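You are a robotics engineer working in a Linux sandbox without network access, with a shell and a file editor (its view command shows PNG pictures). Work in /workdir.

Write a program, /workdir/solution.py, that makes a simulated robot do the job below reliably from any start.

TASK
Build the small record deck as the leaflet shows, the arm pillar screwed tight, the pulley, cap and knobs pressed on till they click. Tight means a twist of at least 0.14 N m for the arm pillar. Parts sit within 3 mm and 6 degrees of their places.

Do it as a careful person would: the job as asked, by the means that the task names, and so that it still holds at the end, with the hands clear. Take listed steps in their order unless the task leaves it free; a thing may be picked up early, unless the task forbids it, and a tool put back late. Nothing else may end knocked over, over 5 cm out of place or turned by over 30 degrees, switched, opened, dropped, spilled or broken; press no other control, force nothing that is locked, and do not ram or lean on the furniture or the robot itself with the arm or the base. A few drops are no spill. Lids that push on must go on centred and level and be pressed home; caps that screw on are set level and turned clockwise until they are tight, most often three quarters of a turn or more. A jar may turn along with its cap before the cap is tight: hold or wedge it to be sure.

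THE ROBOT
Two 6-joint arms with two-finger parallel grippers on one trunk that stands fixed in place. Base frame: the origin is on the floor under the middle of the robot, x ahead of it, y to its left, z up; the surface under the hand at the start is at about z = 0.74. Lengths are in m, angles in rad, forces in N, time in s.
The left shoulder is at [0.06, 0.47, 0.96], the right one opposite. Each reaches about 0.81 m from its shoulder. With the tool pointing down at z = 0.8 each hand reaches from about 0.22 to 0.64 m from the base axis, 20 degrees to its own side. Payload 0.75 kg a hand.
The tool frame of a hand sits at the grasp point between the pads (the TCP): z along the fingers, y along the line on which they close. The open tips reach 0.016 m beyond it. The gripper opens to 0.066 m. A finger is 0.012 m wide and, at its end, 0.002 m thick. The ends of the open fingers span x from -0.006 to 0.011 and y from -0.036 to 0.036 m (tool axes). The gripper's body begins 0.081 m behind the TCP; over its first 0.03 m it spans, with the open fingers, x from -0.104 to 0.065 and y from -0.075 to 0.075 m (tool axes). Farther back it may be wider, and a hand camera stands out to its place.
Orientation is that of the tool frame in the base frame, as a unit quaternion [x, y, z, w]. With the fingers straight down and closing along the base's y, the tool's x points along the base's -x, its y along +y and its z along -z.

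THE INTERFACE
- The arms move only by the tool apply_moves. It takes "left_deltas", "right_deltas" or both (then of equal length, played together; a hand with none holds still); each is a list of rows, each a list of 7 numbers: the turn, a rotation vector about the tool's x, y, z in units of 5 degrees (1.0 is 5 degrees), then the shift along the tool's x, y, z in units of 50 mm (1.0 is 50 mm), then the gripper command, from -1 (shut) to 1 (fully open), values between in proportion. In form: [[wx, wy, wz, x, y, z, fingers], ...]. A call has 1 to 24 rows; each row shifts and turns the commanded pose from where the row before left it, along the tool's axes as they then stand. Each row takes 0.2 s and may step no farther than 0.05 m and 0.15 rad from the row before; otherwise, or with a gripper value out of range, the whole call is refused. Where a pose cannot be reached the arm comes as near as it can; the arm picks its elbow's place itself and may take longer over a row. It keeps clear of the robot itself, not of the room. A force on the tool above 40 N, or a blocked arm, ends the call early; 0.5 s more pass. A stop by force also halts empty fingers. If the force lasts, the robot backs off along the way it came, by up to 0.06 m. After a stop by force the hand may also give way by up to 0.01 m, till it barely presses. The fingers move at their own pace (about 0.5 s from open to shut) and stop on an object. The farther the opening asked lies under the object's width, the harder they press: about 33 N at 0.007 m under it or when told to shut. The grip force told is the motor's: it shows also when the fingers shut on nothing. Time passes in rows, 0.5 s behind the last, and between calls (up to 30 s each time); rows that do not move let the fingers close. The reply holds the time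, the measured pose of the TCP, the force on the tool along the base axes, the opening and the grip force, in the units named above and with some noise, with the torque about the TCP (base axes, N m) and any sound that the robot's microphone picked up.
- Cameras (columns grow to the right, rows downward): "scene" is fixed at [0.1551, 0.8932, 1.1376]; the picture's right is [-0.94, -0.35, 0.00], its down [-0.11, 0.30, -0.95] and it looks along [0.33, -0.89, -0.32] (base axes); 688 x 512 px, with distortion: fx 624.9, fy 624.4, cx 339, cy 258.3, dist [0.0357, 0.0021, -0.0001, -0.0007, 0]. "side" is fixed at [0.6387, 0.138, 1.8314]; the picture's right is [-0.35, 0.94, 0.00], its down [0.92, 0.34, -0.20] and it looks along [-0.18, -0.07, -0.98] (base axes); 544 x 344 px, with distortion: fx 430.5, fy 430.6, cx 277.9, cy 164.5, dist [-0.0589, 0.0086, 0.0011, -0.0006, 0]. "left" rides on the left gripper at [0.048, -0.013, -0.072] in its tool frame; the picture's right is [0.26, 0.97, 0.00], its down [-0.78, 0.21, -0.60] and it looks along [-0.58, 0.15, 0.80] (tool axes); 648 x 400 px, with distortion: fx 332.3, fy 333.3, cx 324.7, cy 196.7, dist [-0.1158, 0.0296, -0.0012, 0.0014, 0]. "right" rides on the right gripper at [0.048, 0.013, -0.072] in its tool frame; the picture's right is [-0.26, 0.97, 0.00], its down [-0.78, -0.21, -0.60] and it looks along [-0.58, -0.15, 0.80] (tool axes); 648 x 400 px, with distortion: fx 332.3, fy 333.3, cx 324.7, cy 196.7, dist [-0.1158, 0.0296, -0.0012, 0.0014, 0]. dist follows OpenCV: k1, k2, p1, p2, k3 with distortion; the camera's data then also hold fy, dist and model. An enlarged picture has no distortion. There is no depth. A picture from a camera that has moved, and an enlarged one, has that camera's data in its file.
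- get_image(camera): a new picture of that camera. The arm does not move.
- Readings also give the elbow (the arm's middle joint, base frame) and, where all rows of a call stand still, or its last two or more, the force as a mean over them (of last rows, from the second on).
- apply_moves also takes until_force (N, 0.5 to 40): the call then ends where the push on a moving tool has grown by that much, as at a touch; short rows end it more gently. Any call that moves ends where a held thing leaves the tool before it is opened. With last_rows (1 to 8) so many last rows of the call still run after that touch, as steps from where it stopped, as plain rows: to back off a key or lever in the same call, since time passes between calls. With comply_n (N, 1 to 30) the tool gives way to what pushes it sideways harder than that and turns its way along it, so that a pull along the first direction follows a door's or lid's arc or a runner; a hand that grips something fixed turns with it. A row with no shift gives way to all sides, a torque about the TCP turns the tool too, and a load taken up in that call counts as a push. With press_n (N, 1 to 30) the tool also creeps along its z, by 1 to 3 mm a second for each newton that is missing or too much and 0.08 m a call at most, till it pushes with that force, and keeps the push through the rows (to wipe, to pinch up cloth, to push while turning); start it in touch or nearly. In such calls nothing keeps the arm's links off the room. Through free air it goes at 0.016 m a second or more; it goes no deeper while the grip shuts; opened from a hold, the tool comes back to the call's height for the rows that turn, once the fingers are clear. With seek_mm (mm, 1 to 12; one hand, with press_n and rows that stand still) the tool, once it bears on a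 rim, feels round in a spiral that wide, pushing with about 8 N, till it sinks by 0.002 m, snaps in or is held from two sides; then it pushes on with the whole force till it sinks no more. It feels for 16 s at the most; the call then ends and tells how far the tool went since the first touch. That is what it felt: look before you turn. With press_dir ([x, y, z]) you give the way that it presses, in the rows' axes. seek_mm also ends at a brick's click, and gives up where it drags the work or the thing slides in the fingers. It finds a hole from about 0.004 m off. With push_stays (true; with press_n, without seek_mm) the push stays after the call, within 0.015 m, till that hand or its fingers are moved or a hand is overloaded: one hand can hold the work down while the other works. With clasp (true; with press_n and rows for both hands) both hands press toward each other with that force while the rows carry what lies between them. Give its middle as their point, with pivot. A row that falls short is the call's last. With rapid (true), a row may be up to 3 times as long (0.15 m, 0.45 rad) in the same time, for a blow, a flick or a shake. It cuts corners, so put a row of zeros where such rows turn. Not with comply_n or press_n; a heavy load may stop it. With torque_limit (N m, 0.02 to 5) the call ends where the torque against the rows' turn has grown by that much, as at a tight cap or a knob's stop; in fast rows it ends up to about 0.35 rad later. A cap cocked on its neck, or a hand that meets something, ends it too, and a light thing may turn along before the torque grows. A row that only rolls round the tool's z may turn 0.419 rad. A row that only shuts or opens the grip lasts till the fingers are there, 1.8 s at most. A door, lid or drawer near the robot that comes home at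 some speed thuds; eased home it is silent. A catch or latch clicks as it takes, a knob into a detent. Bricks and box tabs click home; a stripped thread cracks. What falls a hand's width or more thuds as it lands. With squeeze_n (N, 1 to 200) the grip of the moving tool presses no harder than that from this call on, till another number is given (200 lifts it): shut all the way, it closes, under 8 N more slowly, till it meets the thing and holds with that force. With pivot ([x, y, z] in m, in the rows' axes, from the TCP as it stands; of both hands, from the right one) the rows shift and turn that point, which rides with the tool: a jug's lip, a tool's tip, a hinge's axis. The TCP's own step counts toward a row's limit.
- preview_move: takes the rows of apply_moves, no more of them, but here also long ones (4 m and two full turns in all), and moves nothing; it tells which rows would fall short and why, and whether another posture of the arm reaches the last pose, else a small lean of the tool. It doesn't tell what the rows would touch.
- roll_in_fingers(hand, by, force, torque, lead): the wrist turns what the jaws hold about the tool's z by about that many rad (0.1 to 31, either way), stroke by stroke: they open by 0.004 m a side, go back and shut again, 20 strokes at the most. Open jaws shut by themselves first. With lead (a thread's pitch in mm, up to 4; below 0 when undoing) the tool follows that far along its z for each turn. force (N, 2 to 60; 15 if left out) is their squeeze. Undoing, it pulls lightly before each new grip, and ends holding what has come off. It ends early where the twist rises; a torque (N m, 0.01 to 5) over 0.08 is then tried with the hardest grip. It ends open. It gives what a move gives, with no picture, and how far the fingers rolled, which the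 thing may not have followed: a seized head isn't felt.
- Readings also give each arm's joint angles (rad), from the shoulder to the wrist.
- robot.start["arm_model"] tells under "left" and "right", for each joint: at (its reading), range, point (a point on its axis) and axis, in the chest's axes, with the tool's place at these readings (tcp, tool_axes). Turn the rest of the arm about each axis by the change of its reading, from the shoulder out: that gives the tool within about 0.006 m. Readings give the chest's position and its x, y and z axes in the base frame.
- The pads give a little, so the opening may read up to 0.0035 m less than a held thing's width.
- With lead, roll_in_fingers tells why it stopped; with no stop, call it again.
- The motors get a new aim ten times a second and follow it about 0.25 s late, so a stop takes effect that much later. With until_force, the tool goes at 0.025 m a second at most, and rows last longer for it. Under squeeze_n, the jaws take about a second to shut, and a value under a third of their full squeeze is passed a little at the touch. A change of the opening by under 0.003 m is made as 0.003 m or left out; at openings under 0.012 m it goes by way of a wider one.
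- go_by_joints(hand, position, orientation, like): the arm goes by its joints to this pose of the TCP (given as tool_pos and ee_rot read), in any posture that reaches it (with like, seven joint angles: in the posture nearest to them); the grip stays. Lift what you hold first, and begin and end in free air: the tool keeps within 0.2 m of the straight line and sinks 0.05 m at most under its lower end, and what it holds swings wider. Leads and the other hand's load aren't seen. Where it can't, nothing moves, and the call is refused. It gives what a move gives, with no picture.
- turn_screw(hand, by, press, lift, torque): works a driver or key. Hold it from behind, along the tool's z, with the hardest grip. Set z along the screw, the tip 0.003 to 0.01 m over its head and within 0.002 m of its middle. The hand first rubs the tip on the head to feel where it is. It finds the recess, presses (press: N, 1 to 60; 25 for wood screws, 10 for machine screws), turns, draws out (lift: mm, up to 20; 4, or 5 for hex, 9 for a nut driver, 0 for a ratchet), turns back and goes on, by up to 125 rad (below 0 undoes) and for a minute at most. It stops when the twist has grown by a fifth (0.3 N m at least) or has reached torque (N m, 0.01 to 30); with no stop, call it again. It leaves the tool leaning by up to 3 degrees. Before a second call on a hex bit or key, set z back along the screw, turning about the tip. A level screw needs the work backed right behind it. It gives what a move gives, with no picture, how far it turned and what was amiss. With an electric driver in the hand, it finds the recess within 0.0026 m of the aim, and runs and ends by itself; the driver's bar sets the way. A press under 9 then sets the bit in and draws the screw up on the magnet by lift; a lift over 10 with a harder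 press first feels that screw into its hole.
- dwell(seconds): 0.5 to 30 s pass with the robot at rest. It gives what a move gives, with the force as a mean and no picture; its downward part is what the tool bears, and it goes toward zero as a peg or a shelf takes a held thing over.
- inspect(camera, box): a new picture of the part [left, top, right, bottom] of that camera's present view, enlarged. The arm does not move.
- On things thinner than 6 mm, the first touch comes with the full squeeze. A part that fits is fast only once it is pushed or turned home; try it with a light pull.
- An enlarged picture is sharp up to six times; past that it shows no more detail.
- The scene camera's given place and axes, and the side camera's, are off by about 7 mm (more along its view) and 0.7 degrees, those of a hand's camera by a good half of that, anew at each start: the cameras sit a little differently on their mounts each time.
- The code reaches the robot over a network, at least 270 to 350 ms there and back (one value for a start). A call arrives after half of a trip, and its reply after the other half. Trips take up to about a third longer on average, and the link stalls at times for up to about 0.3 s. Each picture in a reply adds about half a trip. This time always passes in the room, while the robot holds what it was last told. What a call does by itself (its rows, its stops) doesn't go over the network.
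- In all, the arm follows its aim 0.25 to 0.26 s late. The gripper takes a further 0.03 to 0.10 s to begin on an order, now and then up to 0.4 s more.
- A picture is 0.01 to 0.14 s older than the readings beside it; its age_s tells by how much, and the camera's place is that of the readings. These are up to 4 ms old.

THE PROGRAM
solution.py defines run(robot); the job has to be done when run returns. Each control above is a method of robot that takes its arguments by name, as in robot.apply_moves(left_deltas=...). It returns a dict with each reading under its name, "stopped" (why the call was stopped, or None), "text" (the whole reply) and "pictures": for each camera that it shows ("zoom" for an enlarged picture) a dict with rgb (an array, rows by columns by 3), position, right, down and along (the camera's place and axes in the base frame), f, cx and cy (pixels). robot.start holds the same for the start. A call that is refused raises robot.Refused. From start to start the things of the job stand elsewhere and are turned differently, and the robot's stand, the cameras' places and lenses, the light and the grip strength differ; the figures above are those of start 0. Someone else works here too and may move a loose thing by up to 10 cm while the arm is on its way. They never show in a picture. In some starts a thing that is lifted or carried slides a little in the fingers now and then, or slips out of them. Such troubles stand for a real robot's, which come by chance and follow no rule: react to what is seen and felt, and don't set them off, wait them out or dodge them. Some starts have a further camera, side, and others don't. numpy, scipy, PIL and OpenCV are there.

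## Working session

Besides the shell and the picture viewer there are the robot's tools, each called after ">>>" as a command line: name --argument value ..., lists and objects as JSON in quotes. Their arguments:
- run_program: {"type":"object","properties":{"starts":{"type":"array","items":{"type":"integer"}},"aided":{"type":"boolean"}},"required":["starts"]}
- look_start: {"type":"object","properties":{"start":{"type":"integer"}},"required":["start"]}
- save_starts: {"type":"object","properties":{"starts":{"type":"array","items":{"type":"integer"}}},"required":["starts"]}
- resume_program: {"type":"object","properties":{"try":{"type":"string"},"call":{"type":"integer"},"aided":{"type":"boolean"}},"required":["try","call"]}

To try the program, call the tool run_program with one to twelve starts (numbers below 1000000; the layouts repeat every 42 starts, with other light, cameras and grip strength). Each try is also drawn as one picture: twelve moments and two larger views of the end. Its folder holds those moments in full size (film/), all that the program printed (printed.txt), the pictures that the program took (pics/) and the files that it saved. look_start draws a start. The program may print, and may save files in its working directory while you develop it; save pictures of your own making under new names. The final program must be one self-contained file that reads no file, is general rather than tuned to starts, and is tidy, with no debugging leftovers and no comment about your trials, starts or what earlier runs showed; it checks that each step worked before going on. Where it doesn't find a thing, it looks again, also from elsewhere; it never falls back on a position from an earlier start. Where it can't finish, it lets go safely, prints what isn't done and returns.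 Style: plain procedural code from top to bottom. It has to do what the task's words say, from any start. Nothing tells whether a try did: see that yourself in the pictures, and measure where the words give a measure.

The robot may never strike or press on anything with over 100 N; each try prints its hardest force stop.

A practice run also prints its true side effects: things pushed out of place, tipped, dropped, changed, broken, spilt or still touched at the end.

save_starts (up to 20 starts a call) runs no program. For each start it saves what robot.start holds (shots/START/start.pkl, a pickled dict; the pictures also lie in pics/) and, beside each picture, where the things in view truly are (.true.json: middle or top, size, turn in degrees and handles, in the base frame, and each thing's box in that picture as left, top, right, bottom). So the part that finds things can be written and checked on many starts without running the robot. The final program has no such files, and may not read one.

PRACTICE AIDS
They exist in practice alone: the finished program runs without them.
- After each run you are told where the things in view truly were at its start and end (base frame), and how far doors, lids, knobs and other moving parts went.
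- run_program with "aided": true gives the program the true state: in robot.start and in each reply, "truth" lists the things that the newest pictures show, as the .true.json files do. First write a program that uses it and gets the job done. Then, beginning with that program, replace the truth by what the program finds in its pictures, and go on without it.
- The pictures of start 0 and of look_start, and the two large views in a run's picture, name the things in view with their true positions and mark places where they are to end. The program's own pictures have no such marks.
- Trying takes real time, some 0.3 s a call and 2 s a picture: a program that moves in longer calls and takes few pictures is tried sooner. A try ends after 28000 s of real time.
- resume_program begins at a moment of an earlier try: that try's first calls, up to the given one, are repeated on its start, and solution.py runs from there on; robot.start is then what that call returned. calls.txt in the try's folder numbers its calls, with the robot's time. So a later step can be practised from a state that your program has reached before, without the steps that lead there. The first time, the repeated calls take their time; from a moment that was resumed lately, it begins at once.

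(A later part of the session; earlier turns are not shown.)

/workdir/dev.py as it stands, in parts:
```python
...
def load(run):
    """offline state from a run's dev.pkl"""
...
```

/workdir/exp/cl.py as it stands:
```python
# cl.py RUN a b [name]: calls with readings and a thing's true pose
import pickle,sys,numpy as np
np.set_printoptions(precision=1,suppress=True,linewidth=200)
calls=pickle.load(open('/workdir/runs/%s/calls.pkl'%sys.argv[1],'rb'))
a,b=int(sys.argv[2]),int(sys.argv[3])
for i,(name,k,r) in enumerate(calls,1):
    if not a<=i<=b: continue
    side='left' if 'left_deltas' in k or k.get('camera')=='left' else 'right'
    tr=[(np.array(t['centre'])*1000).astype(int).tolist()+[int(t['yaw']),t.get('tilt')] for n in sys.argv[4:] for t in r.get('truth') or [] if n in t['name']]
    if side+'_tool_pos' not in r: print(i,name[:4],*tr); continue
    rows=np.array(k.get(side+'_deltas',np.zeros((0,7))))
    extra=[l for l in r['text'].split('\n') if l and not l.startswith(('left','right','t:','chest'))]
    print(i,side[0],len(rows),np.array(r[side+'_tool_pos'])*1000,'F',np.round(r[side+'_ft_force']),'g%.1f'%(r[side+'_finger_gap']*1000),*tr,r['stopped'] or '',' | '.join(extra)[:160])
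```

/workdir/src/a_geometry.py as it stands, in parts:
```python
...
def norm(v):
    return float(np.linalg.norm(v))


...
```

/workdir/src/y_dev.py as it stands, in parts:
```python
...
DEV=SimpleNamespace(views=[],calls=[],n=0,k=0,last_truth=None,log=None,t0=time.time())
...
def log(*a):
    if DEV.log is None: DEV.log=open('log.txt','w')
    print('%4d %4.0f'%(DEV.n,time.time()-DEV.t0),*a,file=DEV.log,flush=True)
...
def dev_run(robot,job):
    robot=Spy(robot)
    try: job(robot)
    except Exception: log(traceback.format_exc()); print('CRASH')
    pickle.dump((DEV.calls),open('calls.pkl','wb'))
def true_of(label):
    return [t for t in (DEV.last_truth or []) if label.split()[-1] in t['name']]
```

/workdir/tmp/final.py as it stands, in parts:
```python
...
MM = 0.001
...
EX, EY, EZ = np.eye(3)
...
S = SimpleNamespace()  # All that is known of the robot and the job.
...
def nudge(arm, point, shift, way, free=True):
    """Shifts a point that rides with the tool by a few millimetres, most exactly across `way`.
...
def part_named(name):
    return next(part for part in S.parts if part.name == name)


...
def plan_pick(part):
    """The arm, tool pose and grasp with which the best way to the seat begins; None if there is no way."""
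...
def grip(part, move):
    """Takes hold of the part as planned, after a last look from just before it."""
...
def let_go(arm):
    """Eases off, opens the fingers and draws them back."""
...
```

```bash
cd /workdir && cat > exp/run_pop.py <<'E'
whole_job=run
plain_mount=mount
def mount(part):
    done=plain_mount(part)
    if done and part.name=='headshell' and not hasattr(DEV,'popped') and S.first_plinth[0,3]>0.495:
        DEV.popped=True; log('PROVOKE'); print('test: lifting the tone arm by the headshell')
        try:
            move=plan_pick(part,to_seat=False); grip(part,move)
            for _ in range(6):
                nudge(move.arm,np.zeros(3),EZ*3*MM,EZ,free=False); log('lift',[(t['centre'],t['tilt']) for t in true_of('cap')],part_named('cap').fastened)
                if not part_named('cap').fastened: break
            let_go(move.arm)
        except Exception: log(traceback.format_exc())
    return done
def run(robot): dev_run(robot,whole_job)
E
./mk exp/run_pop.py; python3 final.py tmp/clean.py
```

```text
2655 solution.py
2543 lines; unused: [] longest 136
```

>>> run_program --starts '[70,67,73,63,55,52,45,49]' --aided true

```text
start 70: the program ran to its end; ended at 1806 s after 900 calls; force stops 0; side effects: none; picture: runs/032_start70/film.png
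truly, at the start (base frame, m): deck plinth middle [0.509, 0.093, 0.776], turned 171.0 degrees; idler wheel middle [0.366, 0.319, 0.756], turned -91.0 degrees; platter spindle middle [0.329, 0.388, 0.785], turned -93.0 degrees; deck platter middle [0.517, 0.368, 0.767], turned 29.0 degrees; record weight middle [0.342, -0.27, 0.758], turned -6.0 degrees; arm rest middle [0.418, -0.278, 0.776], turned -91.0 degrees; tone arm middle [0.504, -0.14, 0.77], turned -91.0 degrees; counterweight middle [0.604, -0.275, 0.762], turned 60.0 degrees; headshell middle [0.504, -0.18, 0.76], turned 68.0 degrees; motor pulley middle [0.331, 0.184, 0.757], turned -60.0 degrees; arm pillar middle [0.352, -0.194, 0.763], turned -2.0 degrees; pivot cap middle [0.569, -0.181, 0.757], turned 119.0 degrees; deck knob middle [0.391, -0.128, 0.758], turned 53.0 degrees; deck knob middle [0.403, -0.194, 0.758], turned -98.0 degrees; record deck parts board middle [0.47, 0.056, 0.756], turned -91.0 degrees
truly, at the end (base frame, m): deck plinth middle [0.509, 0.093, 0.776], turned 171.0 degrees; idler wheel middle [0.567, 0.035, 0.795], turned 39.0 degrees; platter spindle middle [0.532, 0.081, 0.799], turned -42.0 degrees; deck platter middle [0.532, 0.081, 0.807], turned 0.0 degrees; record weight middle [0.532, 0.082, 0.832], turned 75.0 degrees; arm rest middle [0.408, 0.128, 0.798], turned -9.0 degrees; tone arm middle [0.402, 0.091, 0.818], turned 171.0 degrees; counterweight middle [0.392, 0.03, 0.818], turned 171.0 degrees; headshell middle [0.415, 0.17, 0.814], turned 173.0 degrees; motor pulley middle [0.58, 0.06, 0.795], turned -109.0 degrees; arm pillar middle [0.397, 0.054, 0.811], turned -172.0 degrees; pivot cap middle [0.397, 0.054, 0.833], turned 151.0 degrees; deck knob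 middle [0.636, 0.15, 0.796], turned 58.0 degrees; deck knob middle [0.465, 0.18, 0.796], turned -126.0 degrees
test: lifting the tone arm by the headshell
The record deck is built.

start 67: the program ran to its end; ended at 2190 s after 1032 calls; force stops 0; side effects: none; picture: runs/032_start67/film.png
truly, at the start (base frame, m): deck plinth middle [0.548, 0.015, 0.776], turned 67.0 degrees; idler wheel middle [0.456, 0.278, 0.756], turned -26.0 degrees; platter spindle middle [0.388, 0.335, 0.785], turned -49.0 degrees; deck platter middle [0.587, 0.296, 0.767], turned -96.0 degrees; record weight middle [0.644, -0.241, 0.758], turned -90.0 degrees; arm rest middle [0.442, -0.318, 0.776], turned -95.0 degrees; tone arm middle [0.537, -0.186, 0.77], turned -95.0 degrees; counterweight middle [0.576, -0.231, 0.762], turned 169.0 degrees; headshell middle [0.576, -0.325, 0.76], turned -11.0 degrees; motor pulley middle [0.449, 0.221, 0.757], turned 179.0 degrees; arm pillar middle [0.491, -0.291, 0.763], turned -103.0 degrees; pivot cap middle [0.375, -0.288, 0.757], turned 29.0 degrees; deck knob middle [0.507, -0.337, 0.758], turned -69.0 degrees; deck knob middle [0.382, -0.213, 0.758], turned 140.0 degrees; record deck parts board middle [0.515, 0.012, 0.756], turned -95.0 degrees
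truly, at the end (base frame, m): deck plinth middle [0.513, 0.023, 0.776], turned 81.0 degrees; idler wheel middle [0.455, -0.035, 0.795], turned -20.0 degrees; platter spindle middle [0.502, -0.001, 0.799], turned -108.0 degrees; deck platter middle [0.502, -0.001, 0.807], turned -75.0 degrees; record weight middle [0.502, -0.001, 0.832], turned -58.0 degrees; arm rest middle [0.549, 0.124, 0.798], turned 82.0 degrees; tone arm middle [0.511, 0.13, 0.818], turned 83.0 degrees; counterweight middle [0.449, 0.138, 0.818], turned 83.0 degrees; headshell middle [0.589, 0.119, 0.814], turned 82.0 degrees; arm pillar middle [0.474, 0.135, 0.811], turned 69.0 degrees; pivot cap middle [0.474, 0.135, 0.833], turned -165.0 degrees; deck knob middle [0.6, 0.066, 0.796], turned -129.0 degrees; deck knob middle [0.57, -0.104, 0.796], turned 83.0 degrees
test: lifting the tone arm by the headshell
The record deck is built.

start 73: the program ran to its end; ended at 1676 s after 853 calls; force stops 0; side effects: none; picture: runs/032_start73/film.png
truly, at the start (base frame, m): deck plinth middle [0.499, -0.104, 0.776], turned -179.0 degrees; idler wheel middle [0.321, 0.153, 0.756], turned 74.0 degrees; platter spindle middle [0.357, 0.326, 0.775], turned -59.0 degrees; deck platter middle [0.525, 0.138, 0.767], turned 60.0 degrees; record weight middle [0.57, -0.428, 0.758], turned -88.0 degrees; arm rest middle [0.43, -0.433, 0.776], turned -88.0 degrees; tone arm middle [0.508, -0.291, 0.77], turned -88.0 degrees; counterweight middle [0.629, -0.357, 0.762], turned -107.0 degrees; headshell middle [0.392, -0.374, 0.76], turned 74.0 degrees; motor pulley middle [0.316, -0.028, 0.757], turned 179.0 degrees; arm pillar middle [0.444, -0.37, 0.763], turned -16.0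 degrees; pivot cap middle [0.37, -0.314, 0.757], turned -48.0 degrees; deck knob middle [0.615, -0.255, 0.758], turned 30.0 degrees; deck knob middle [0.367, -0.433, 0.758], turned -115.0 degrees; record deck parts board middle [0.463, -0.097, 0.756], turned -88.0 degrees
truly, at the end (base frame, m): deck plinth middle [0.497, -0.106, 0.776], turned -179.0 degrees; idler wheel middle [0.564, -0.153, 0.795], turned 66.0 degrees; platter spindle middle [0.522, -0.114, 0.799], turned 74.0 degrees; deck platter middle [0.522, -0.113, 0.807], turned 2.0 degrees; record weight middle [0.522, -0.113, 0.832], turned -48.0 degrees; arm rest middle [0.392, -0.089, 0.798], turned 2.0 degrees; tone arm middle [0.392, -0.126, 0.818], turned -178.0 degrees; counterweight middle [0.395, -0.188, 0.818], turned 2.0 degrees; headshell middle [0.39, -0.048, 0.814], turned -179.0 degrees; motor pulley middle [0.573, -0.126, 0.795], turned 120.0 degrees; arm pillar middle [0.394, -0.164, 0.811], turned -88.0 degrees; pivot cap middle [0.394, -0.164, 0.833], turned -36.0 degrees; deck knob middle [0.439, -0.028, 0.796], turned 63.0 degrees; deck knob middle [0.613, -0.029, 0.796], turned 107.0 degrees
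test: lifting the tone arm by the headshell
The record deck is built.

start 63: the program ran to its end; ended at 1887 s after 1035 calls; force stops 0; side effects: none; picture: runs/032_start63/film.png
truly, at the start (base frame, m): deck plinth middle [0.465, -0.14, 0.776], turned -90.0 degrees; idler wheel middle [0.352, 0.09, 0.756], turned 51.0 degrees; platter spindle middle [0.365, 0.195, 0.785], turned -90.0 degrees; deck platter middle [0.513, 0.223, 0.767], turned 80.0 degrees; record weight middle [0.623, -0.467, 0.758], turned 71.0 degrees; arm rest middle [0.43, -0.475, 0.776], turned -90.0 degrees; tone arm middle [0.513, -0.335, 0.77], turned -90.0 degrees; counterweight middle [0.519, -0.475, 0.762], turned -7.0 degrees; headshell middle [0.458, -0.429, 0.76], turned 175.0 degrees; motor pulley middle [0.328, -0.154, 0.757], turned 1.0 degrees; arm pillar middle [0.559, -0.41, 0.763], turned 50.0 degrees; pivot cap middle [0.402, -0.357, 0.757], turned 138.0 degrees; deck knob middle [0.303, -0.304, 0.752], turned 48.0 degrees; deck knob middle [0.337, -0.399, 0.758], turned -154.0 degrees; record deck parts board middle [0.475, -0.14, 0.756], turned -90.0 degrees
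truly, at the end (base frame, m): deck plinth middle [0.463, -0.139, 0.776], turned -90.0 degrees; idler wheel middle [0.512, -0.074, 0.795], turned 11.0 degrees; platter spindle middle [0.471, -0.114, 0.799], turned -69.0 degrees; deck platter middle [0.471, -0.114, 0.807], turned 100.0 degrees; record weight middle [0.472, -0.114, 0.832], turned 161.0 degrees; arm rest middle [0.442, -0.244, 0.798], turned -90.0 degrees; tone arm middle [0.48, -0.244, 0.818], turned -90.0 degrees; counterweight middle [0.543, -0.245, 0.818], turned -90.0 degrees; headshell middle [0.402, -0.244, 0.814], turned -90.0 degrees; motor pulley middle [0.485, -0.064, 0.795], turned -9.0 degrees; arm pillar middle [0.518, -0.244, 0.811], turned -108.0 degrees; pivot cap middle [0.518, -0.244, 0.833], turned 158.0 degrees; deck knob middle [0.389, -0.022, 0.796], turned 144.0 degrees; deck knob middle [0.383, -0.195, 0.796], turned -124.0 degrees
spindle: it did not go on
The record deck is built.

start 55: the program ran to its end; ended at 3022 s after 1500 calls; force stops 0; side effects: none; picture: runs/032_start55/film.png
truly, at the start (base frame, m): deck plinth middle [0.515, -0.049, 0.776], turned 2.0 degrees; idler wheel middle [0.307, 0.314, 0.753], turned -82.0 degrees; platter spindle middle [0.308, 0.369, 0.775], turned 90.0 degrees; deck platter middle [0.525, 0.331, 0.767], turned -16.0 degrees; record weight middle [0.57, -0.375, 0.758], turned -90.0 degrees; arm rest middle [0.43, -0.375, 0.776], turned -90.0 degrees; tone arm middle [0.513, -0.235, 0.77], turned -90.0 degrees; counterweight middle [0.427, -0.272, 0.762], turned -26.0 degrees; headshell middle [0.631, -0.364, 0.76], turned -13.0 degrees; motor pulley middle [0.54, 0.174, 0.757], turned -179.0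 degrees; arm pillar middle [0.466, -0.39, 0.763], turned -76.0 degrees; pivot cap middle [0.499, -0.275, 0.757], turned 172.0 degrees; deck knob middle [0.321, 0.075, 0.758], turned 77.0 degrees; deck knob middle [0.355, -0.35, 0.758], turned 175.0 degrees; record deck parts board middle [0.475, -0.04, 0.756], turned -90.0 degrees
truly, at the end (base frame, m): deck plinth middle [0.467, -0.064, 0.776], turned -18.0 degrees; idler wheel middle [0.419, 0.001, 0.795], turned 52.0 degrees; platter spindle middle [0.445, -0.049, 0.799], turned 104.0 degrees; deck platter middle [0.445, -0.049, 0.807], turned -24.0 degrees; record weight middle [0.445, -0.05, 0.832], turned -59.0 degrees; arm rest middle [0.561, -0.115, 0.798], turned 163.0 degrees; tone arm middle [0.573, -0.079, 0.818], turned -17.0 degrees; counterweight middle [0.59, -0.02, 0.818], turned -17.0 degrees; headshell middle [0.55, -0.154, 0.814], turned -16.0 degrees; motor pulley middle [0.401, -0.021, 0.795], turned 129.0 degrees; arm pillar middle [0.583, -0.044, 0.811], turned 91.0 degrees; pivot cap middle [0.583, -0.044, 0.833], turned -110.0 degrees; deck knob middle [0.333, -0.101, 0.796], turned 68.0 degrees; deck knob middle [0.496, -0.158, 0.796], turned -173.0 degrees
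arm pillar: it is no longer where it was
test: lifting the tone arm by the headshell
counterweight: the plinth is not where it was
speed knob: it is not seen between the fingers
The record deck is built.

start 52: the program ran to its end; ended at 2606 s after 1265 calls; force stops 0; side effects: none; picture: runs/032_start52/film.png
truly, at the start (base frame, m): deck plinth middle [0.491, -0.019, 0.776], turned 2.0 degrees; idler wheel middle [0.415, 0.366, 0.751], turned -137.0 degrees; platter spindle middle [0.328, 0.243, 0.785], turned 61.0 degrees; deck platter middle [0.582, 0.3, 0.766], turned 67.0 degrees; record weight middle [0.57, -0.375, 0.758], turned -90.0 degrees; arm rest middle [0.43, -0.375, 0.776], turned -90.0 degrees; tone arm middle [0.513, -0.235, 0.77], turned -90.0 degrees; counterweight middle [0.519, -0.347, 0.762], turned 126.0 degrees; headshell middle [0.458, -0.362, 0.76], turned -177.0 degrees; motor pulley middle [0.307, 0.023, 0.747], turned 90.0 degrees; arm pillar middle [0.388, -0.364, 0.763], turned 61.0 degrees; pivot cap middle [0.617, -0.331, 0.757], turned -80.0 degrees; deck knob middle [0.297, -0.339, 0.751], turned 83.0 degrees; deck knob middle [0.36, -0.257, 0.758], turned 150.0 degrees; record deck parts board middle [0.475, -0.04, 0.756], turned -90.0 degrees; record deck leaflet middle [0.786, -0.118, 0.873], turned -98.0 degrees
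truly, at the end (base frame, m): deck plinth middle [0.46, -0.017, 0.776], turned -7.0 degrees; idler wheel middle [0.4, 0.039, 0.795], turned 78.0 degrees; platter spindle middle [0.436, -0.006, 0.799], turned -17.0 degrees; deck platter middle [0.436, -0.006, 0.807], turned 22.0 degrees; record weight middle [0.436, -0.006, 0.832], turned -47.0 degrees; arm rest middle [0.561, -0.049, 0.798], turned -7.0 degrees; tone arm middle [0.566, -0.012, 0.818], turned -7.0 degrees; counterweight middle [0.574, 0.05, 0.818], turned -7.0 degrees; headshell middle [0.556, -0.09, 0.814], turned -8.0 degrees; arm pillar middle [0.57, 0.025, 0.811], turned 85.0 degrees; pivot cap middle [0.57, 0.025, 0.833], turned -18.0 degrees; deck knob middle [0.335, -0.078, 0.796], turned -113.0 degrees; deck knob middle [0.506, -0.103, 0.796], turned -166.0 degrees
The record deck is built.

start 45: the program ran to its end; ended at 1815 s after 969 calls; force stops 0; side effects: none; picture: runs/032_start45/film.png
truly, at the start (base frame, m): deck plinth middle [0.465, -0.04, 0.776], turned -90.0 degrees; idler wheel middle [0.306, 0.299, 0.753], turned -133.0 degrees; platter spindle middle [0.375, 0.27, 0.785], turned -135.0 degrees; deck platter middle [0.559, 0.233, 0.767], turned 164.0 degrees; record weight middle [0.631, -0.363, 0.758], turned 39.0 degrees; arm rest middle [0.43, -0.375, 0.776], turned -90.0 degrees; tone arm middle [0.513, -0.235, 0.77], turned -90.0 degrees; counterweight middle [0.566, -0.341, 0.762], turned 17.0 degrees; headshell middle [0.4, -0.265, 0.76], turned 126.0 degrees; motor pulley middle [0.305, 0.019, 0.747], turned 91.0 degrees; arm pillar middle [0.332, -0.368, 0.763], turned 5.0 degrees; pivot cap middle [0.417, -0.334, 0.757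], turned 158.0 degrees; deck knob middle [0.59, -0.075, 0.758], turned -91.0 degrees; deck knob middle [0.551, -0.383, 0.758], turned -116.0 degrees; record deck parts board middle [0.475, -0.04, 0.756], turned -90.0 degrees
truly, at the end (base frame, m): deck plinth middle [0.462, -0.042, 0.776], turned -92.0 degrees; idler wheel middle [0.512, 0.023, 0.795], turned 4.0 degrees; platter spindle middle [0.471, -0.017, 0.799], turned -107.0 degrees; deck platter middle [0.47, -0.017, 0.807], turned 133.0 degrees; record weight middle [0.47, -0.017, 0.832], turned 77.0 degrees; arm rest middle [0.439, -0.146, 0.798], turned -91.0 degrees; tone arm middle [0.476, -0.148, 0.818], turned -91.0 degrees; counterweight middle [0.539, -0.149, 0.818], turned 89.0 degrees; headshell middle [0.398, -0.146, 0.814], turned -93.0 degrees; motor pulley middle [0.486, 0.033, 0.795], turned -53.0 degrees; arm pillar middle [0.514, -0.148, 0.811], turned -99.0 degrees; pivot cap middle [0.514, -0.148, 0.833], turned -173.0 degrees; deck knob middle [0.38, -0.095, 0.796], turned -81.0 degrees; deck knob middle [0.39, 0.077, 0.796], turned -15.0 degrees
headshell: it did not go on
The record deck is built.

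start 49: the program ran to its end; ended at 3210 s after 1707 calls; force stops 0; side effects: none; picture: runs/032_start49/film.png
truly, at the start (base frame, m): deck plinth middle [0.489, -0.043, 0.776], turned -4.0 degrees; idler wheel middle [0.36, 0.228, 0.756], turned -90.0 degrees; platter spindle middle [0.338, 0.341, 0.785], turned 33.0 degrees; deck platter middle [0.519, 0.257, 0.767], turned 151.0 degrees; record weight middle [0.534, -0.371, 0.758], turned 169.0 degrees; arm rest middle [0.422, -0.368, 0.776], turned -90.0 degrees; tone arm middle [0.506, -0.228, 0.77], turned -90.0 degrees; counterweight middle [0.381, -0.368, 0.762], turned 47.0 degrees; headshell middle [0.525, -0.316, 0.76], turned -4.0 degrees; motor pulley middle [0.327, 0.122, 0.757], turned 173.0 degrees; arm pillar middle [0.46, -0.305, 0.763], turned 171.0 degrees; pivot cap middle [0.582, -0.28, 0.757], turned 76.0 degrees; deck knob middle [0.298, -0.384, 0.751], turned -76.0 degrees; deck knob middle [0.589, -0.319, 0.758], turned 112.0 degrees; record deck parts board middle [0.469, -0.033, 0.756], turned -90.0 degrees
truly, at the end (base frame, m): deck plinth middle [0.461, -0.043, 0.776], turned -4.0 degrees; idler wheel middle [0.399, 0.01, 0.795], turned -154.0 degrees; platter spindle middle [0.437, -0.033, 0.799], turned 59.0 degrees; deck platter middle [0.437, -0.033, 0.807], turned 86.0 degrees; record weight middle [0.437, -0.033, 0.832], turned -155.0 degrees; arm rest middle [0.565, -0.07, 0.798], turned -3.0 degrees; tone arm middle [0.567, -0.032, 0.818], turned -3.0 degrees; counterweight middle [0.57, 0.03, 0.818], turned 177.0 degrees; headshell middle [0.563, -0.11, 0.814], turned -3.0 degrees; arm pillar middle [0.569, 0.005, 0.811], turned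 90.0 degrees; pivot cap middle [0.569, 0.005, 0.833], turned 149.0 degrees; deck knob middle [0.512, -0.127, 0.796], turned -138.0 degrees; deck knob middle [0.339, -0.11, 0.796], turned 165.0 degrees
arm pillar: the plinth is not where it was
tone arm: it did not go on
tone arm: it did not go on
counterweight: the tone arm is not where it was
The record deck is built.
```

```bash
cd /workdir; for s in 70 67 73 63 55 52 45 49; do echo "== $s" $(grep -E " heard | room |PROVOKE|AGAIN" runs/032_start$s/log.txt | sed -E 's/^ *([0-9]+) +[0-9]+ (#[0-9]+ )?/\1 /; s/heard //' | cut -c1-26 | tr -s ' ' | tr '\n' ';'); done; cat > exp/pm.py <<'E'
# pm.py runs/...: where the plinth moved (true), by call
import pickle,sys,numpy as np,re
for run in sys.argv[1:]:
    calls=pickle.load(open(run+'/calls.pkl','rb')); last=first=None; out=[]
    tags={int(l.split()[0]):l.split()[3] for l in open(run+'/log.txt') if 'CHECKPOINT' in l}
    tag=''
    for i,c in enumerate(calls,1):
        tag=tags.get(i,tag)
        for t in c[2].get('truth') or []:
            if 'plinth' in t['name']:
                p=np.r_[np.array(t['centre'][:2])*1000,t['yaw']]
                if last is None: last=first=p
                if np.linalg.norm(p[:2]-last[:2])>4 or abs((p[2]-last[2]+180)%360-180)>3:
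                    out.append('%d %s %.0fmm %.0fdeg'%(i,tag,np.linalg.norm(p[:2]-first[:2]),(p[2]-first[2]+180)%360-180)); last=p
    print(run[5:],'; '.join(out),'| end %.0f'%np.linalg.norm(p[:2]-first[:2]))
E
python3 exp/pm.py runs/032_* runs/031_start25 runs/029_start13
```

```text
== 70 134 pulley snap;590 cap snap;664 PROVOKE;783 knob snap;846 knob snap;893 AGAIN headshell;896 AGAIN counterweight;
== 67 134 pulley snap;326 room knob ('left', ar;647 cap snap;780 PROVOKE;789 cap pop;792 AGAIN cap;803 cap snap;897 knob snap;979 knob snap;1024 AGAIN headshell;1028 AGAIN counterweight;
== 73 160 pulley snap;563 cap snap;630 PROVOKE;639 cap pop;642 AGAIN cap;655 cap snap;746 knob snap;808 knob snap;846 AGAIN headshell;849 AGAIN counterweight;
== 63 121 pulley snap;784 cap snap;916 knob snap;983 knob snap;1028 AGAIN headshell;1031 AGAIN counterweight;
== 55 139 pulley snap;979 cap snap;994 room headshell ('righ;1018 room headshell ('rig;1039 room headshell ('rig;1060 room headshell ('rig;1081 room headshell ('rig;1103 room headshell ('rig;1125 room headshell ('rig;1195 PROVOKE;1207 cap pop;1210 AGAIN cap;1229 cap snap;1385 knob snap;1443 knob snap;1493 AGAIN headshell;1496 AGAIN counterweight;
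== 52 153 pulley snap;758 cap snap;951 room headshell ('righ;1166 knob snap;1218 knob snap;1257 AGAIN headshell;1260 AGAIN counterweight;
== 45 153 pulley snap;574 cap snap;868 knob snap;921 knob snap;959 AGAIN headshell;965 AGAIN counterweight;
== 49 127 pulley snap;1284 cap snap;1298 room headshell ('rig;1578 knob snap;1654 knob snap;1699 AGAIN headshell;1702 AGAIN counterweight;
032_start45  | end 4
032_start49 386 5pillar 4mm 1deg; 451 5pillar 9mm 4deg; 552 5pillar 13mm 6deg; 684 5pillar 18mm 8deg; 1306 8headshell 20mm 7deg; 1307 8headshell 22mm 5deg; 1308 8headshell 25mm 2deg; 1473 9counterweight 28mm 1deg | end 28
032_start52 743 7cap 4mm 2deg; 960 8headshell 9mm -1deg; 961 8headshell 12mm -3deg; 963 8headshell 18mm -5deg; 965 8headshell 23mm -6deg; 966 8headshell 28mm -8deg | end 31
032_start55 700 5pillar 4mm 0deg; 1135 8headshell 2mm -2deg; 1136 8headshell 6mm -3deg; 1137 8headshell 10mm -5deg; 1138 8headshell 18mm -7deg; 1139 8headshell 23mm -9deg; 1143 8headshell 34mm -13deg; 1144 8headshell 47mm -18deg; 1272 9counterweight 50mm -19deg | end 50
032_start63  | end 2
032_start67 335 5pillar 6mm 3deg; 337 5pillar 11mm 5deg; 338 5pillar 15mm 7deg; 340 5pillar 21mm 9deg; 343 5pillar 28mm 12deg; 344 5pillar 32mm 13deg; 752 8headshell 36mm 14deg | end 36
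032_start70  | end 0
032_start73  | end 3
031_start25 392 5pillar 5mm 2deg; 394 5pillar 11mm 4deg; 396 5pillar 16mm 7deg; 398 5pillar 24mm 9deg; 400 5pillar 31mm 12deg; 468 5pillar 35mm 14deg; 892 8headshell 39mm 15deg | end 40
029_start13 1008 8headshell 4mm -2deg; 1009 8headshell 10mm -4deg; 1010 8headshell 16mm -6deg; 1011 8headshell 22mm -7deg; 1012 8headshell 28mm -10deg; 1105 9counterweight 32mm -12deg; 1107 9counterweight 35mm -13deg; 1340 12knob 47mm -14deg | end 47
```

```bash
cd /workdir && W=150 ./lg 032_start55 8headshell 9counterweight "close|plinth edge|direction" | awk '$1<1150' | head -90; ./py exp/cl.py 032_start55 1000 1008 plinth | cut -c1-150;  ./py exp/cl.py 032_start55 1130 1147 plinth | cut -c1-150
```

```text
986 CHECKPOINT 8headshell 986
992 #642 examine headshell merit 0.49 edge 0.75 n 564 at [634.06 -365.18 763.05] axis [0.05 0.03 1.] 
994 #646 room headshell ('right', array([-0.12, -0.07, 0.01]), array([-0.92, 0.38, 0.]), (0.05), (0.3776648803599104), (0.7645913592240741))
996 #647 plinth edge 0.63 n 265 moved [0.61 -0.74 0.06 -0. -0.01 -0.06] 
1008 #654 plinth edge 0.64 n 155 moved [0.64 -1.08 0.18 -0.01 -0.01 -0.24] 
1010 #655 plinth edge 0.66 n 139 moved [-0.2 -0.23 0.07 0.02 0.04 -0.01] 
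1012 #656 plinth edge 0.72 n 211 moved [-0.28 0.64 -0.05 0.02 0.05 0.03] 
1016 #657 examine headshell merit 0.52 edge 0.72 n 519 at [634.29 -364.85 763.14] axis [0.04 0.02 1.] 
1018 #661 room headshell ('right', array([-0.12, -0.07, 0.01]), array([-0.92, 0.38, 0.]), (0.060000000000000005), (0.41769945822081533), (0.7332316779
1020 #662 plinth edge 0.66 n 255 moved [-0.68 0.52 -0. 0.04 0.04 -0.03] 
1029 #666 plinth edge 0.64 n 161 moved [0.03 -0.32 0.09 -0.01 0. 0.07] 
1031 #667 plinth edge 0.67 n 139 moved [0.15 0.58 -0.16 0.01 0. -0.07] 
1033 #668 plinth edge 0.73 n 210 moved [-0.03 0.28 -0.03 -0.01 0.02 0.02] 
1037 #669 examine headshell merit 0.49 edge 0.72 n 511 at [634.25 -364.94 763.15] axis [0.04 -0.01 1.] 
1039 #673 room headshell ('right', array([-0.12, -0.07, 0.01]), array([-0.92, 0.38, 0.]), (0.060000000000000005), (0.4176758527826271), (0.75282226165
1041 #674 plinth edge 0.65 n 268 moved [-0.54 -0.19 -0.02 0.03 0.03 -0.04] 
1050 #678 plinth edge 0.61 n 134 moved [0.91 -0.17 -0.01 -0.01 -0.02 -0.3] 
1052 #679 plinth edge 0.63 n 132 moved [-0.23 0.24 -0.2 -0.05 -0.01 0.19] 
1054 #680 plinth edge 0.82 n 218 moved [-0.11 0.05 -0.01 0. 0.01 0.1] 
1058 #681 examine headshell merit 0.54 edge 0.71 n 477 at [634.48 -364.62 763.32] axis [0.03 0.01 1.] 
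1060 #685 room headshell ('right', array([-0.12, -0.07, 0.01]), array([-0.92, 0.38, 0.]), (0.060000000000000005), (0.41766824462355434), (0.7348206608
1062 #686 plinth edge 0.67 n 251 moved [-0.54 -0.3 -0.06 0. 0.03 0.02] 
1071 #690 plinth edge 0.64 n 125 moved [2.53 -2.2 -0.13 -0.02 -0.02 1.07] 
1073 #691 plinth edge 0.67 n 125 moved [-1.44 -0.15 -0.09 -0.05 0.04 0.2] 
1075 #692 plinth edge 0.80 n 220 moved [0.64 -0.42 -0.16 -0.04 -0.06 0.03] 
1079 #693 examine headshell merit 0.42 edge 0.71 n 545 at [634.53 -364.91 763.35] axis [0.05 0.01 1.] 
1081 #697 room headshell ('right', array([-0.12, -0.07, 0.01]), array([-0.92, 0.38, 0.]), (0.060000000000000005), (0.41790382560040173), (0.7634439860
1083 #698 plinth edge 0.68 n 201 moved [-0.48 -0.12 -0.07 -0.01 0.03 0.05] 
1093 #703 plinth edge 0.66 n 164 moved [0.48 -0.49 0.13 -0.01 -0.02 0.07] 
1095 #704 plinth edge 0.66 n 138 moved [0.15 0.27 -0.19 -0. 0.01 -0.14] 
1097 #705 plinth edge 0.72 n 208 moved [-0.32 -0.1 0.03 -0.02 0.04 0.05] 
1101 #706 examine headshell merit 0.53 edge 0.73 n 513 at [634.72 -364.94 763.47] axis [0.04 0.02 1.] 
1103 #710 room headshell ('right', array([-0.12, -0.07, 0.01]), array([-0.92, 0.38, 0.]), (0.060000000000000005), (0.41792039718504315), (0.7531660791
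1105 #711 plinth edge 0.64 n 260 moved [-0.7 0.08 -0.06 0.04 0.05 -0.08] 
1115 #716 plinth edge 0.64 n 168 moved [-0.93 -0.16 0.16 -0.01 -0.02 -0.34] 
1117 #717 plinth edge 0.64 n 140 moved [0.25 0.1 -0.22 -0.03 0. -0.13] 
1119 #718 plinth edge 0.72 n 210 moved [-0.07 0.27 0.13 0.02 0. 0.06] 
1123 #719 examine headshell merit 0.47 edge 0.70 n 513 at [634.81 -364.78 763.58] axis [0.04 -0.02 1.] 
1125 #723 room headshell ('right', array([-0.12, -0.07, 0.01]), array([-0.92, 0.38, 0.]), (0.060000000000000005), (0.4178348553075479), (0.76049908697
1127 #724 plinth edge 0.65 n 265 moved [-0.15 0.36 0.05 0.06 0.03 -0.05] 
1134 #730 drag plinth [6. 56.51 -0.1 -0.25 -0.25 14.1 2.8 -4.5 5.5]
1135 #731 drag plinth [6. 52. -0.21 -0.5 -0.21 14.3 4.1 -6.1 5.5]
1136 #732 drag plinth [6. 45.9 -0.11 -0.26 -0.1 16.2 6. -4.5 5.5]
1137 #733 drag plinth [6. 37.11 -0.8 -1.94 -0.19 13.3 6. -3.7 5.5]
1138 #734 drag plinth [6. 28.09 0.14 0.35 -0.22 11.9 6.6 -4.6 5.5]
1139 #735 drag plinth [6. 20.46 0.38 0.93 -0.43 13.4 5.7 -4.8 5.5]
1140 #736 drag plinth [8.5 20.56 0.39 0.95 -0.41 13. -1.1 10.6 5.5]
1141 #737 drag plinth [11. 20.42 0.42 1.02 -0.44 15.1 -1.5 8.2 5.5]
1142 #738 drag plinth [13.5 20.13 0.41 1. -0.47 14.4 -4.8 5.6 5.5]
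1143 #739 drag plinth [13.5 3.21 -0.66 -1.58 -0. 9.4 -1.5 12. 5.8]
1144 #740 drag plinth [13.5 -15.17 -0.63 -1.52 0.01 11.9 5.1 -2.5 5.8]
1149 #741 plinth edge 0.49 n 165 moved [4.35 -13.01 0.29 0.01 -0.04 -6.11] 
1000 r 2 [ 400.4 -129.9  812.4] F [2. 2. 2.] g18.0 [519, -50, 776, 2, 0]  
1001 r 2 [ 399.8 -130.7  813. ] F [-6. -6.  0.] g18.0 [519, -50, 776, 2, 0]  
1002 r 2 [ 402.  -128.8  814.5] F [-6. -6.  1.] g18.0 [519, -50, 776, 2, 0]  
1003 r 2 [ 403.9 -129.4  815.1] F [-4. -5.  1.] g0.0 [519, -50, 776, 2, 0]  
1004 r 3 [ 403.9 -130.1  815.2] F [-1. -1. -1.] g0.0 [519, -50, 776, 2, 0]  
1005 r 2 [ 404.2 -129.2  815.4] F [ 3.  3. -0.] g18.0 [519, -50, 776, 2, 0]  
1006 r 10 [ 403.8 -127.4  853.8] F [ 2.  0. -4.] g18.0 [519, -50, 776, 2, 0]  
1007 r 14 [432.7 -60.7 961.1] F [-10. -10.  -4.] g66.0 [519, -50, 776, 2, 0]  
1008 get_ [519, -50, 776, 2, 0]
1130 r 2 [ 402.7 -132.2  827.7] F [-6. -6.  1.] g18.0 [519, -52, 776, 2, 0]  
1131 r 6 [ 404.  -131.6  815.9] F [2. 3. 1.] g18.0 [519, -52, 776, 2, 0]  
1132 r 2 [ 402.5 -133.   813.6] F [2. 2. 2.] g18.0 [519, -52, 776, 2, 0]  
1133 r 2 [ 404.1 -134.3  813. ] F [4. 1. 5.] g5.5 [518, -52, 776, 2, 0]  
1134 r 2 [ 400.9 -132.8  813.2] F [14.  3. -4.] g5.5 [517, -51, 776, 1, 0]  
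1135 r 2 [ 396.9 -130.8  813.2] F [14.  4. -6.] g5.5 [514, -51, 776, 0, 0]  
1136 r 2 [ 391.2 -128.7  813.1] F [16.  6. -4.] g5.5 [510, -52, 776, -1, 0]  
1137 r 2 [ 383.8 -123.8  813.2] F [13.  6. -4.] g5.5 [505, -51, 776, -3, 0]  
1138 r 2 [ 374.6 -122.6  813.3] F [12.  7. -5.] g5.5 [498, -55, 776, -5, 0]  
1139 r 2 [ 367.3 -120.3  813.5] F [13.  6. -5.] g5.5 [493, -56, 776, -7, 0]  
1140 r 2 [ 367.3 -120.4  813.4] F [13. -1. 11.] g5.5 [493, -56, 776, -7, 0]  
1141 r 2 [ 367.1 -120.4  813.4] F [15. -2.  8.] g5.5 [493, -56, 776, -7, 0]  
1142 r 2 [ 366.8 -120.3  813.4] F [14. -5.  6.] g5.5 [493, -56, 776, -7, 0]  
1143 r 2 [ 352.5 -111.2  813.1] F [ 9. -2. 12.] g5.8 [482, -56, 776, -11, 0]  
1144 r 2 [ 335.7 -104.3  813.2] F [12.  5. -2.] g5.8 [469, -59, 776, -16, 0]  
1145 r 3 [ 335.8 -104.3  813.1] F [ 4.  3. -1.] g5.8 [469, -59, 776, -16, 0]  
1146 r 2 [ 335.6 -104.3  813.1] F [ 3.  4. -1.] g17.8 [469, -59, 776, -16, 0]  
1147 r 9 [ 335.9 -105.6  849.3] F [-1. -1. -5.] g17.8 [469, -59, 776, -16, 0]  
```

```bash
cd /workdir && W=150 ./lg 032_start55 8headshell 9counterweight "plinth edge|direction" | awk '$1>994 && $1<1135' | grep close | tr '\n' ';' | sed 's/#[0-9]* close plinth//g'; cd runs/032_start55/n; ls | grep -E "^(647|724)"; python3 /workdir/mont.py /workdir/tmp/a.png 2 750 647*.jpg 724*.jpg; cd /workdir; grep -n "def sight_plinth" -A42 src/g_looking.py; grep -n "FINGER" src/d_arms.py src/e_room.py src/b_shapes.py | head
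```

```text
997  [0.33 -1. 0. 4.98];998  [-1.25 0.39 0. 1.98];999  [-0.97 -1.26 0. 1.7];1000  [1.16 0.62 0. -1.11];1001  [1.76 1.54 0. -0.53];1002  [-0.46 -0.38 0. 0.99];1021  [-1.94 0.48 0. 2.21];1022  [-0.46 0.38 0. 3.22];1023  [-0.45 0.27 0. 1.52];1042  [0.02 -1.29 0. 5.28];1043  [-0.66 0.51 0. 2.17];1044  [0.02 -0.22 0. 1.69];1063  [-2.33 -0.34 0. 5.08];1064  [-0.6 0.25 0. 2.27];1065  [0.15 -0.39 0. 1.89];1084  [-0.44 1.78 0. 1.88];1085  [0.04 1.44 0. 1.28];1086  [1.3 1.17 0. -1.06];1087  [-0.4 -0.53 0. 1.44];1106  [-0.78 0.46 0. 4.22];1107  [-0.76 0.31 0. 2.33];1108  [1.41 -0.6 0. 1.8];1109  [0.58 -0.49 0. 0.16];1128  [-0.13 2.42 0. -1.26];1129  [0.43 2.29 0. -1.08];1130  [0.25 -0.1 0. 0.72];1131  [-0.99 -1.09 0. 2.2];1132  [0.52 0.31 0. -0.12];647.pkl
647_plinth_plinth0.jpg
724.pkl
724_plinth_plinth0.jpg
109:def sight_plinth(view, things=(), least=0.42):
110-    """Fits the plinth in a view, feeds that into the calibration and lays the view where the plinth says it was."""
111-    shape, expected = SHAPES["plinth"], plinth_pose()
112-    place_view(view, true_tool(view.arm, view.q))
113-    slopes, jitter = PLINTH_SLOPES - sighting_slopes(view.arm, view.q, expected[:3, 3]), view_jitter(view, expected[:3, 3])
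114-    spread, clear = slopes @ S.doubt @ slopes.T + jitter, facing(view, list(things))
115-    fit = fit_near(shape, expected, clear, spread)
116-    if S.parts:
117-        note('plinth', None, fit, [clear], expected)
118-    if fit.score < least or fit.count < 60:
119-        return False
120-    free = fit_pose(shape, fit.pose, [clear], stiffness(10 * MM, 0.1), [0.3 * MM])
121-    S.sightings = [seen for seen in S.sightings if seen.rgb is not view.rgb] + [SimpleNamespace(
122-        arm=view.arm, q=view.q, rgb=view.rgb, in_hand=inv(view.tool) @ free.pose,
123-        weight=np.linalg.inv(np.linalg.inv(free.information) + jitter))]
124-    solve_calibration()
125-    place_view(view, plinth_pose() @ inv(fit.pose) @ view.tool)
126-    return True
127-
128-
129-def fit_near(shape, expected, view, spread):
130-    """The best fit of a shape whose pose is known to within this covariance, from several starting poses."""
131-    spread = (spread + spread.T) / 2
132-    prior, starts = np.linalg.inv(spread), [expected]
133-    levers = (shape.corners ** 2).sum(1)
134-    reach, farthest = np.sqrt(np.trace(spread[:3, :3]) + np.trace(spread[3:, 3:]) * np.array([levers.mean(), levers.max()]) / 2)
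135-    if farthest > 2.5 * MM:
136-        count = int(min(60, farthest / (0.5 * MM)))
137-        variances, axes = np.linalg.eigh(spread[3:, 3:])
138-        loosest = spread[:, 3:] @ axes[:, 2] / np.sqrt(variances[2])
139-        draws = np.random.default_rng(0).multivariate_normal(np.zeros(6), spread, count) * 0.7
140-        draws += np.outer(np.linspace(-2.5, 2.5, count) - draws[:, 3:] @ axes[:, 2] / np.sqrt(variances[2]), loosest)
141-        found = [hit for draw in draws for hit in shift_search(shape, nudged(expected, draw), view, 2 * reach, min(2 * MM, reach / 4))]
142-        starts += [T for _, T in sorted(found, key=lambda hit: -hit[0])[:6]]
143-    widths = np.array([w * MM for w in (4, 2.5, 1.5, 1, 0.7, 0.4, 0.3) if w * MM < 1.5 * reach + 0.5 * MM])
144-    fits = [fit_pose(shape, T, [view], prior, widths if T is expected else widths[widths < max(1.6 * MM, reach / 4)], expected)
145-            for T in starts]
146-    return max(fits, key=lambda fit: fit.score)
147-
148-
149-def search_plinth(view, tilt):
150-    """The best fit of the plinth in this view, whose axes may be off by about `tilt`: round where it stood,
151-    and turned any way if it has not been seen before."""
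src/e_room.py:83:FINGER_SKIN = np.r_[[p for p in skin(fingers(0), 3.5 * MM) if p[2] > -12 * MM],
src/e_room.py:89:    points = np.r_[FINGER_SKIN + np.outer(np.sign(FINGER_SKIN[:, 1]), EY * gap / 2), BODY_SKIN]
src/b_shapes.py:159:FINGER_TIP = np.array([3.7, 0, 16]) * MM
src/b_shapes.py:160:FINGER_SECTIONS = ((16, -1.5, 9, 0.3, 1.5), (-20, -13.6, 19.7, 3.4, 16.5), (-42, -22, 28, 5, 23), (-81, -16, 20, 6, 26))
src/b_shapes.py:170:        sections = [[(x, side * (gap / MM / 2 + y), s[0]) for x in s[1:3] for y in s[3:5]] for s in FINGER_SECTIONS]
```

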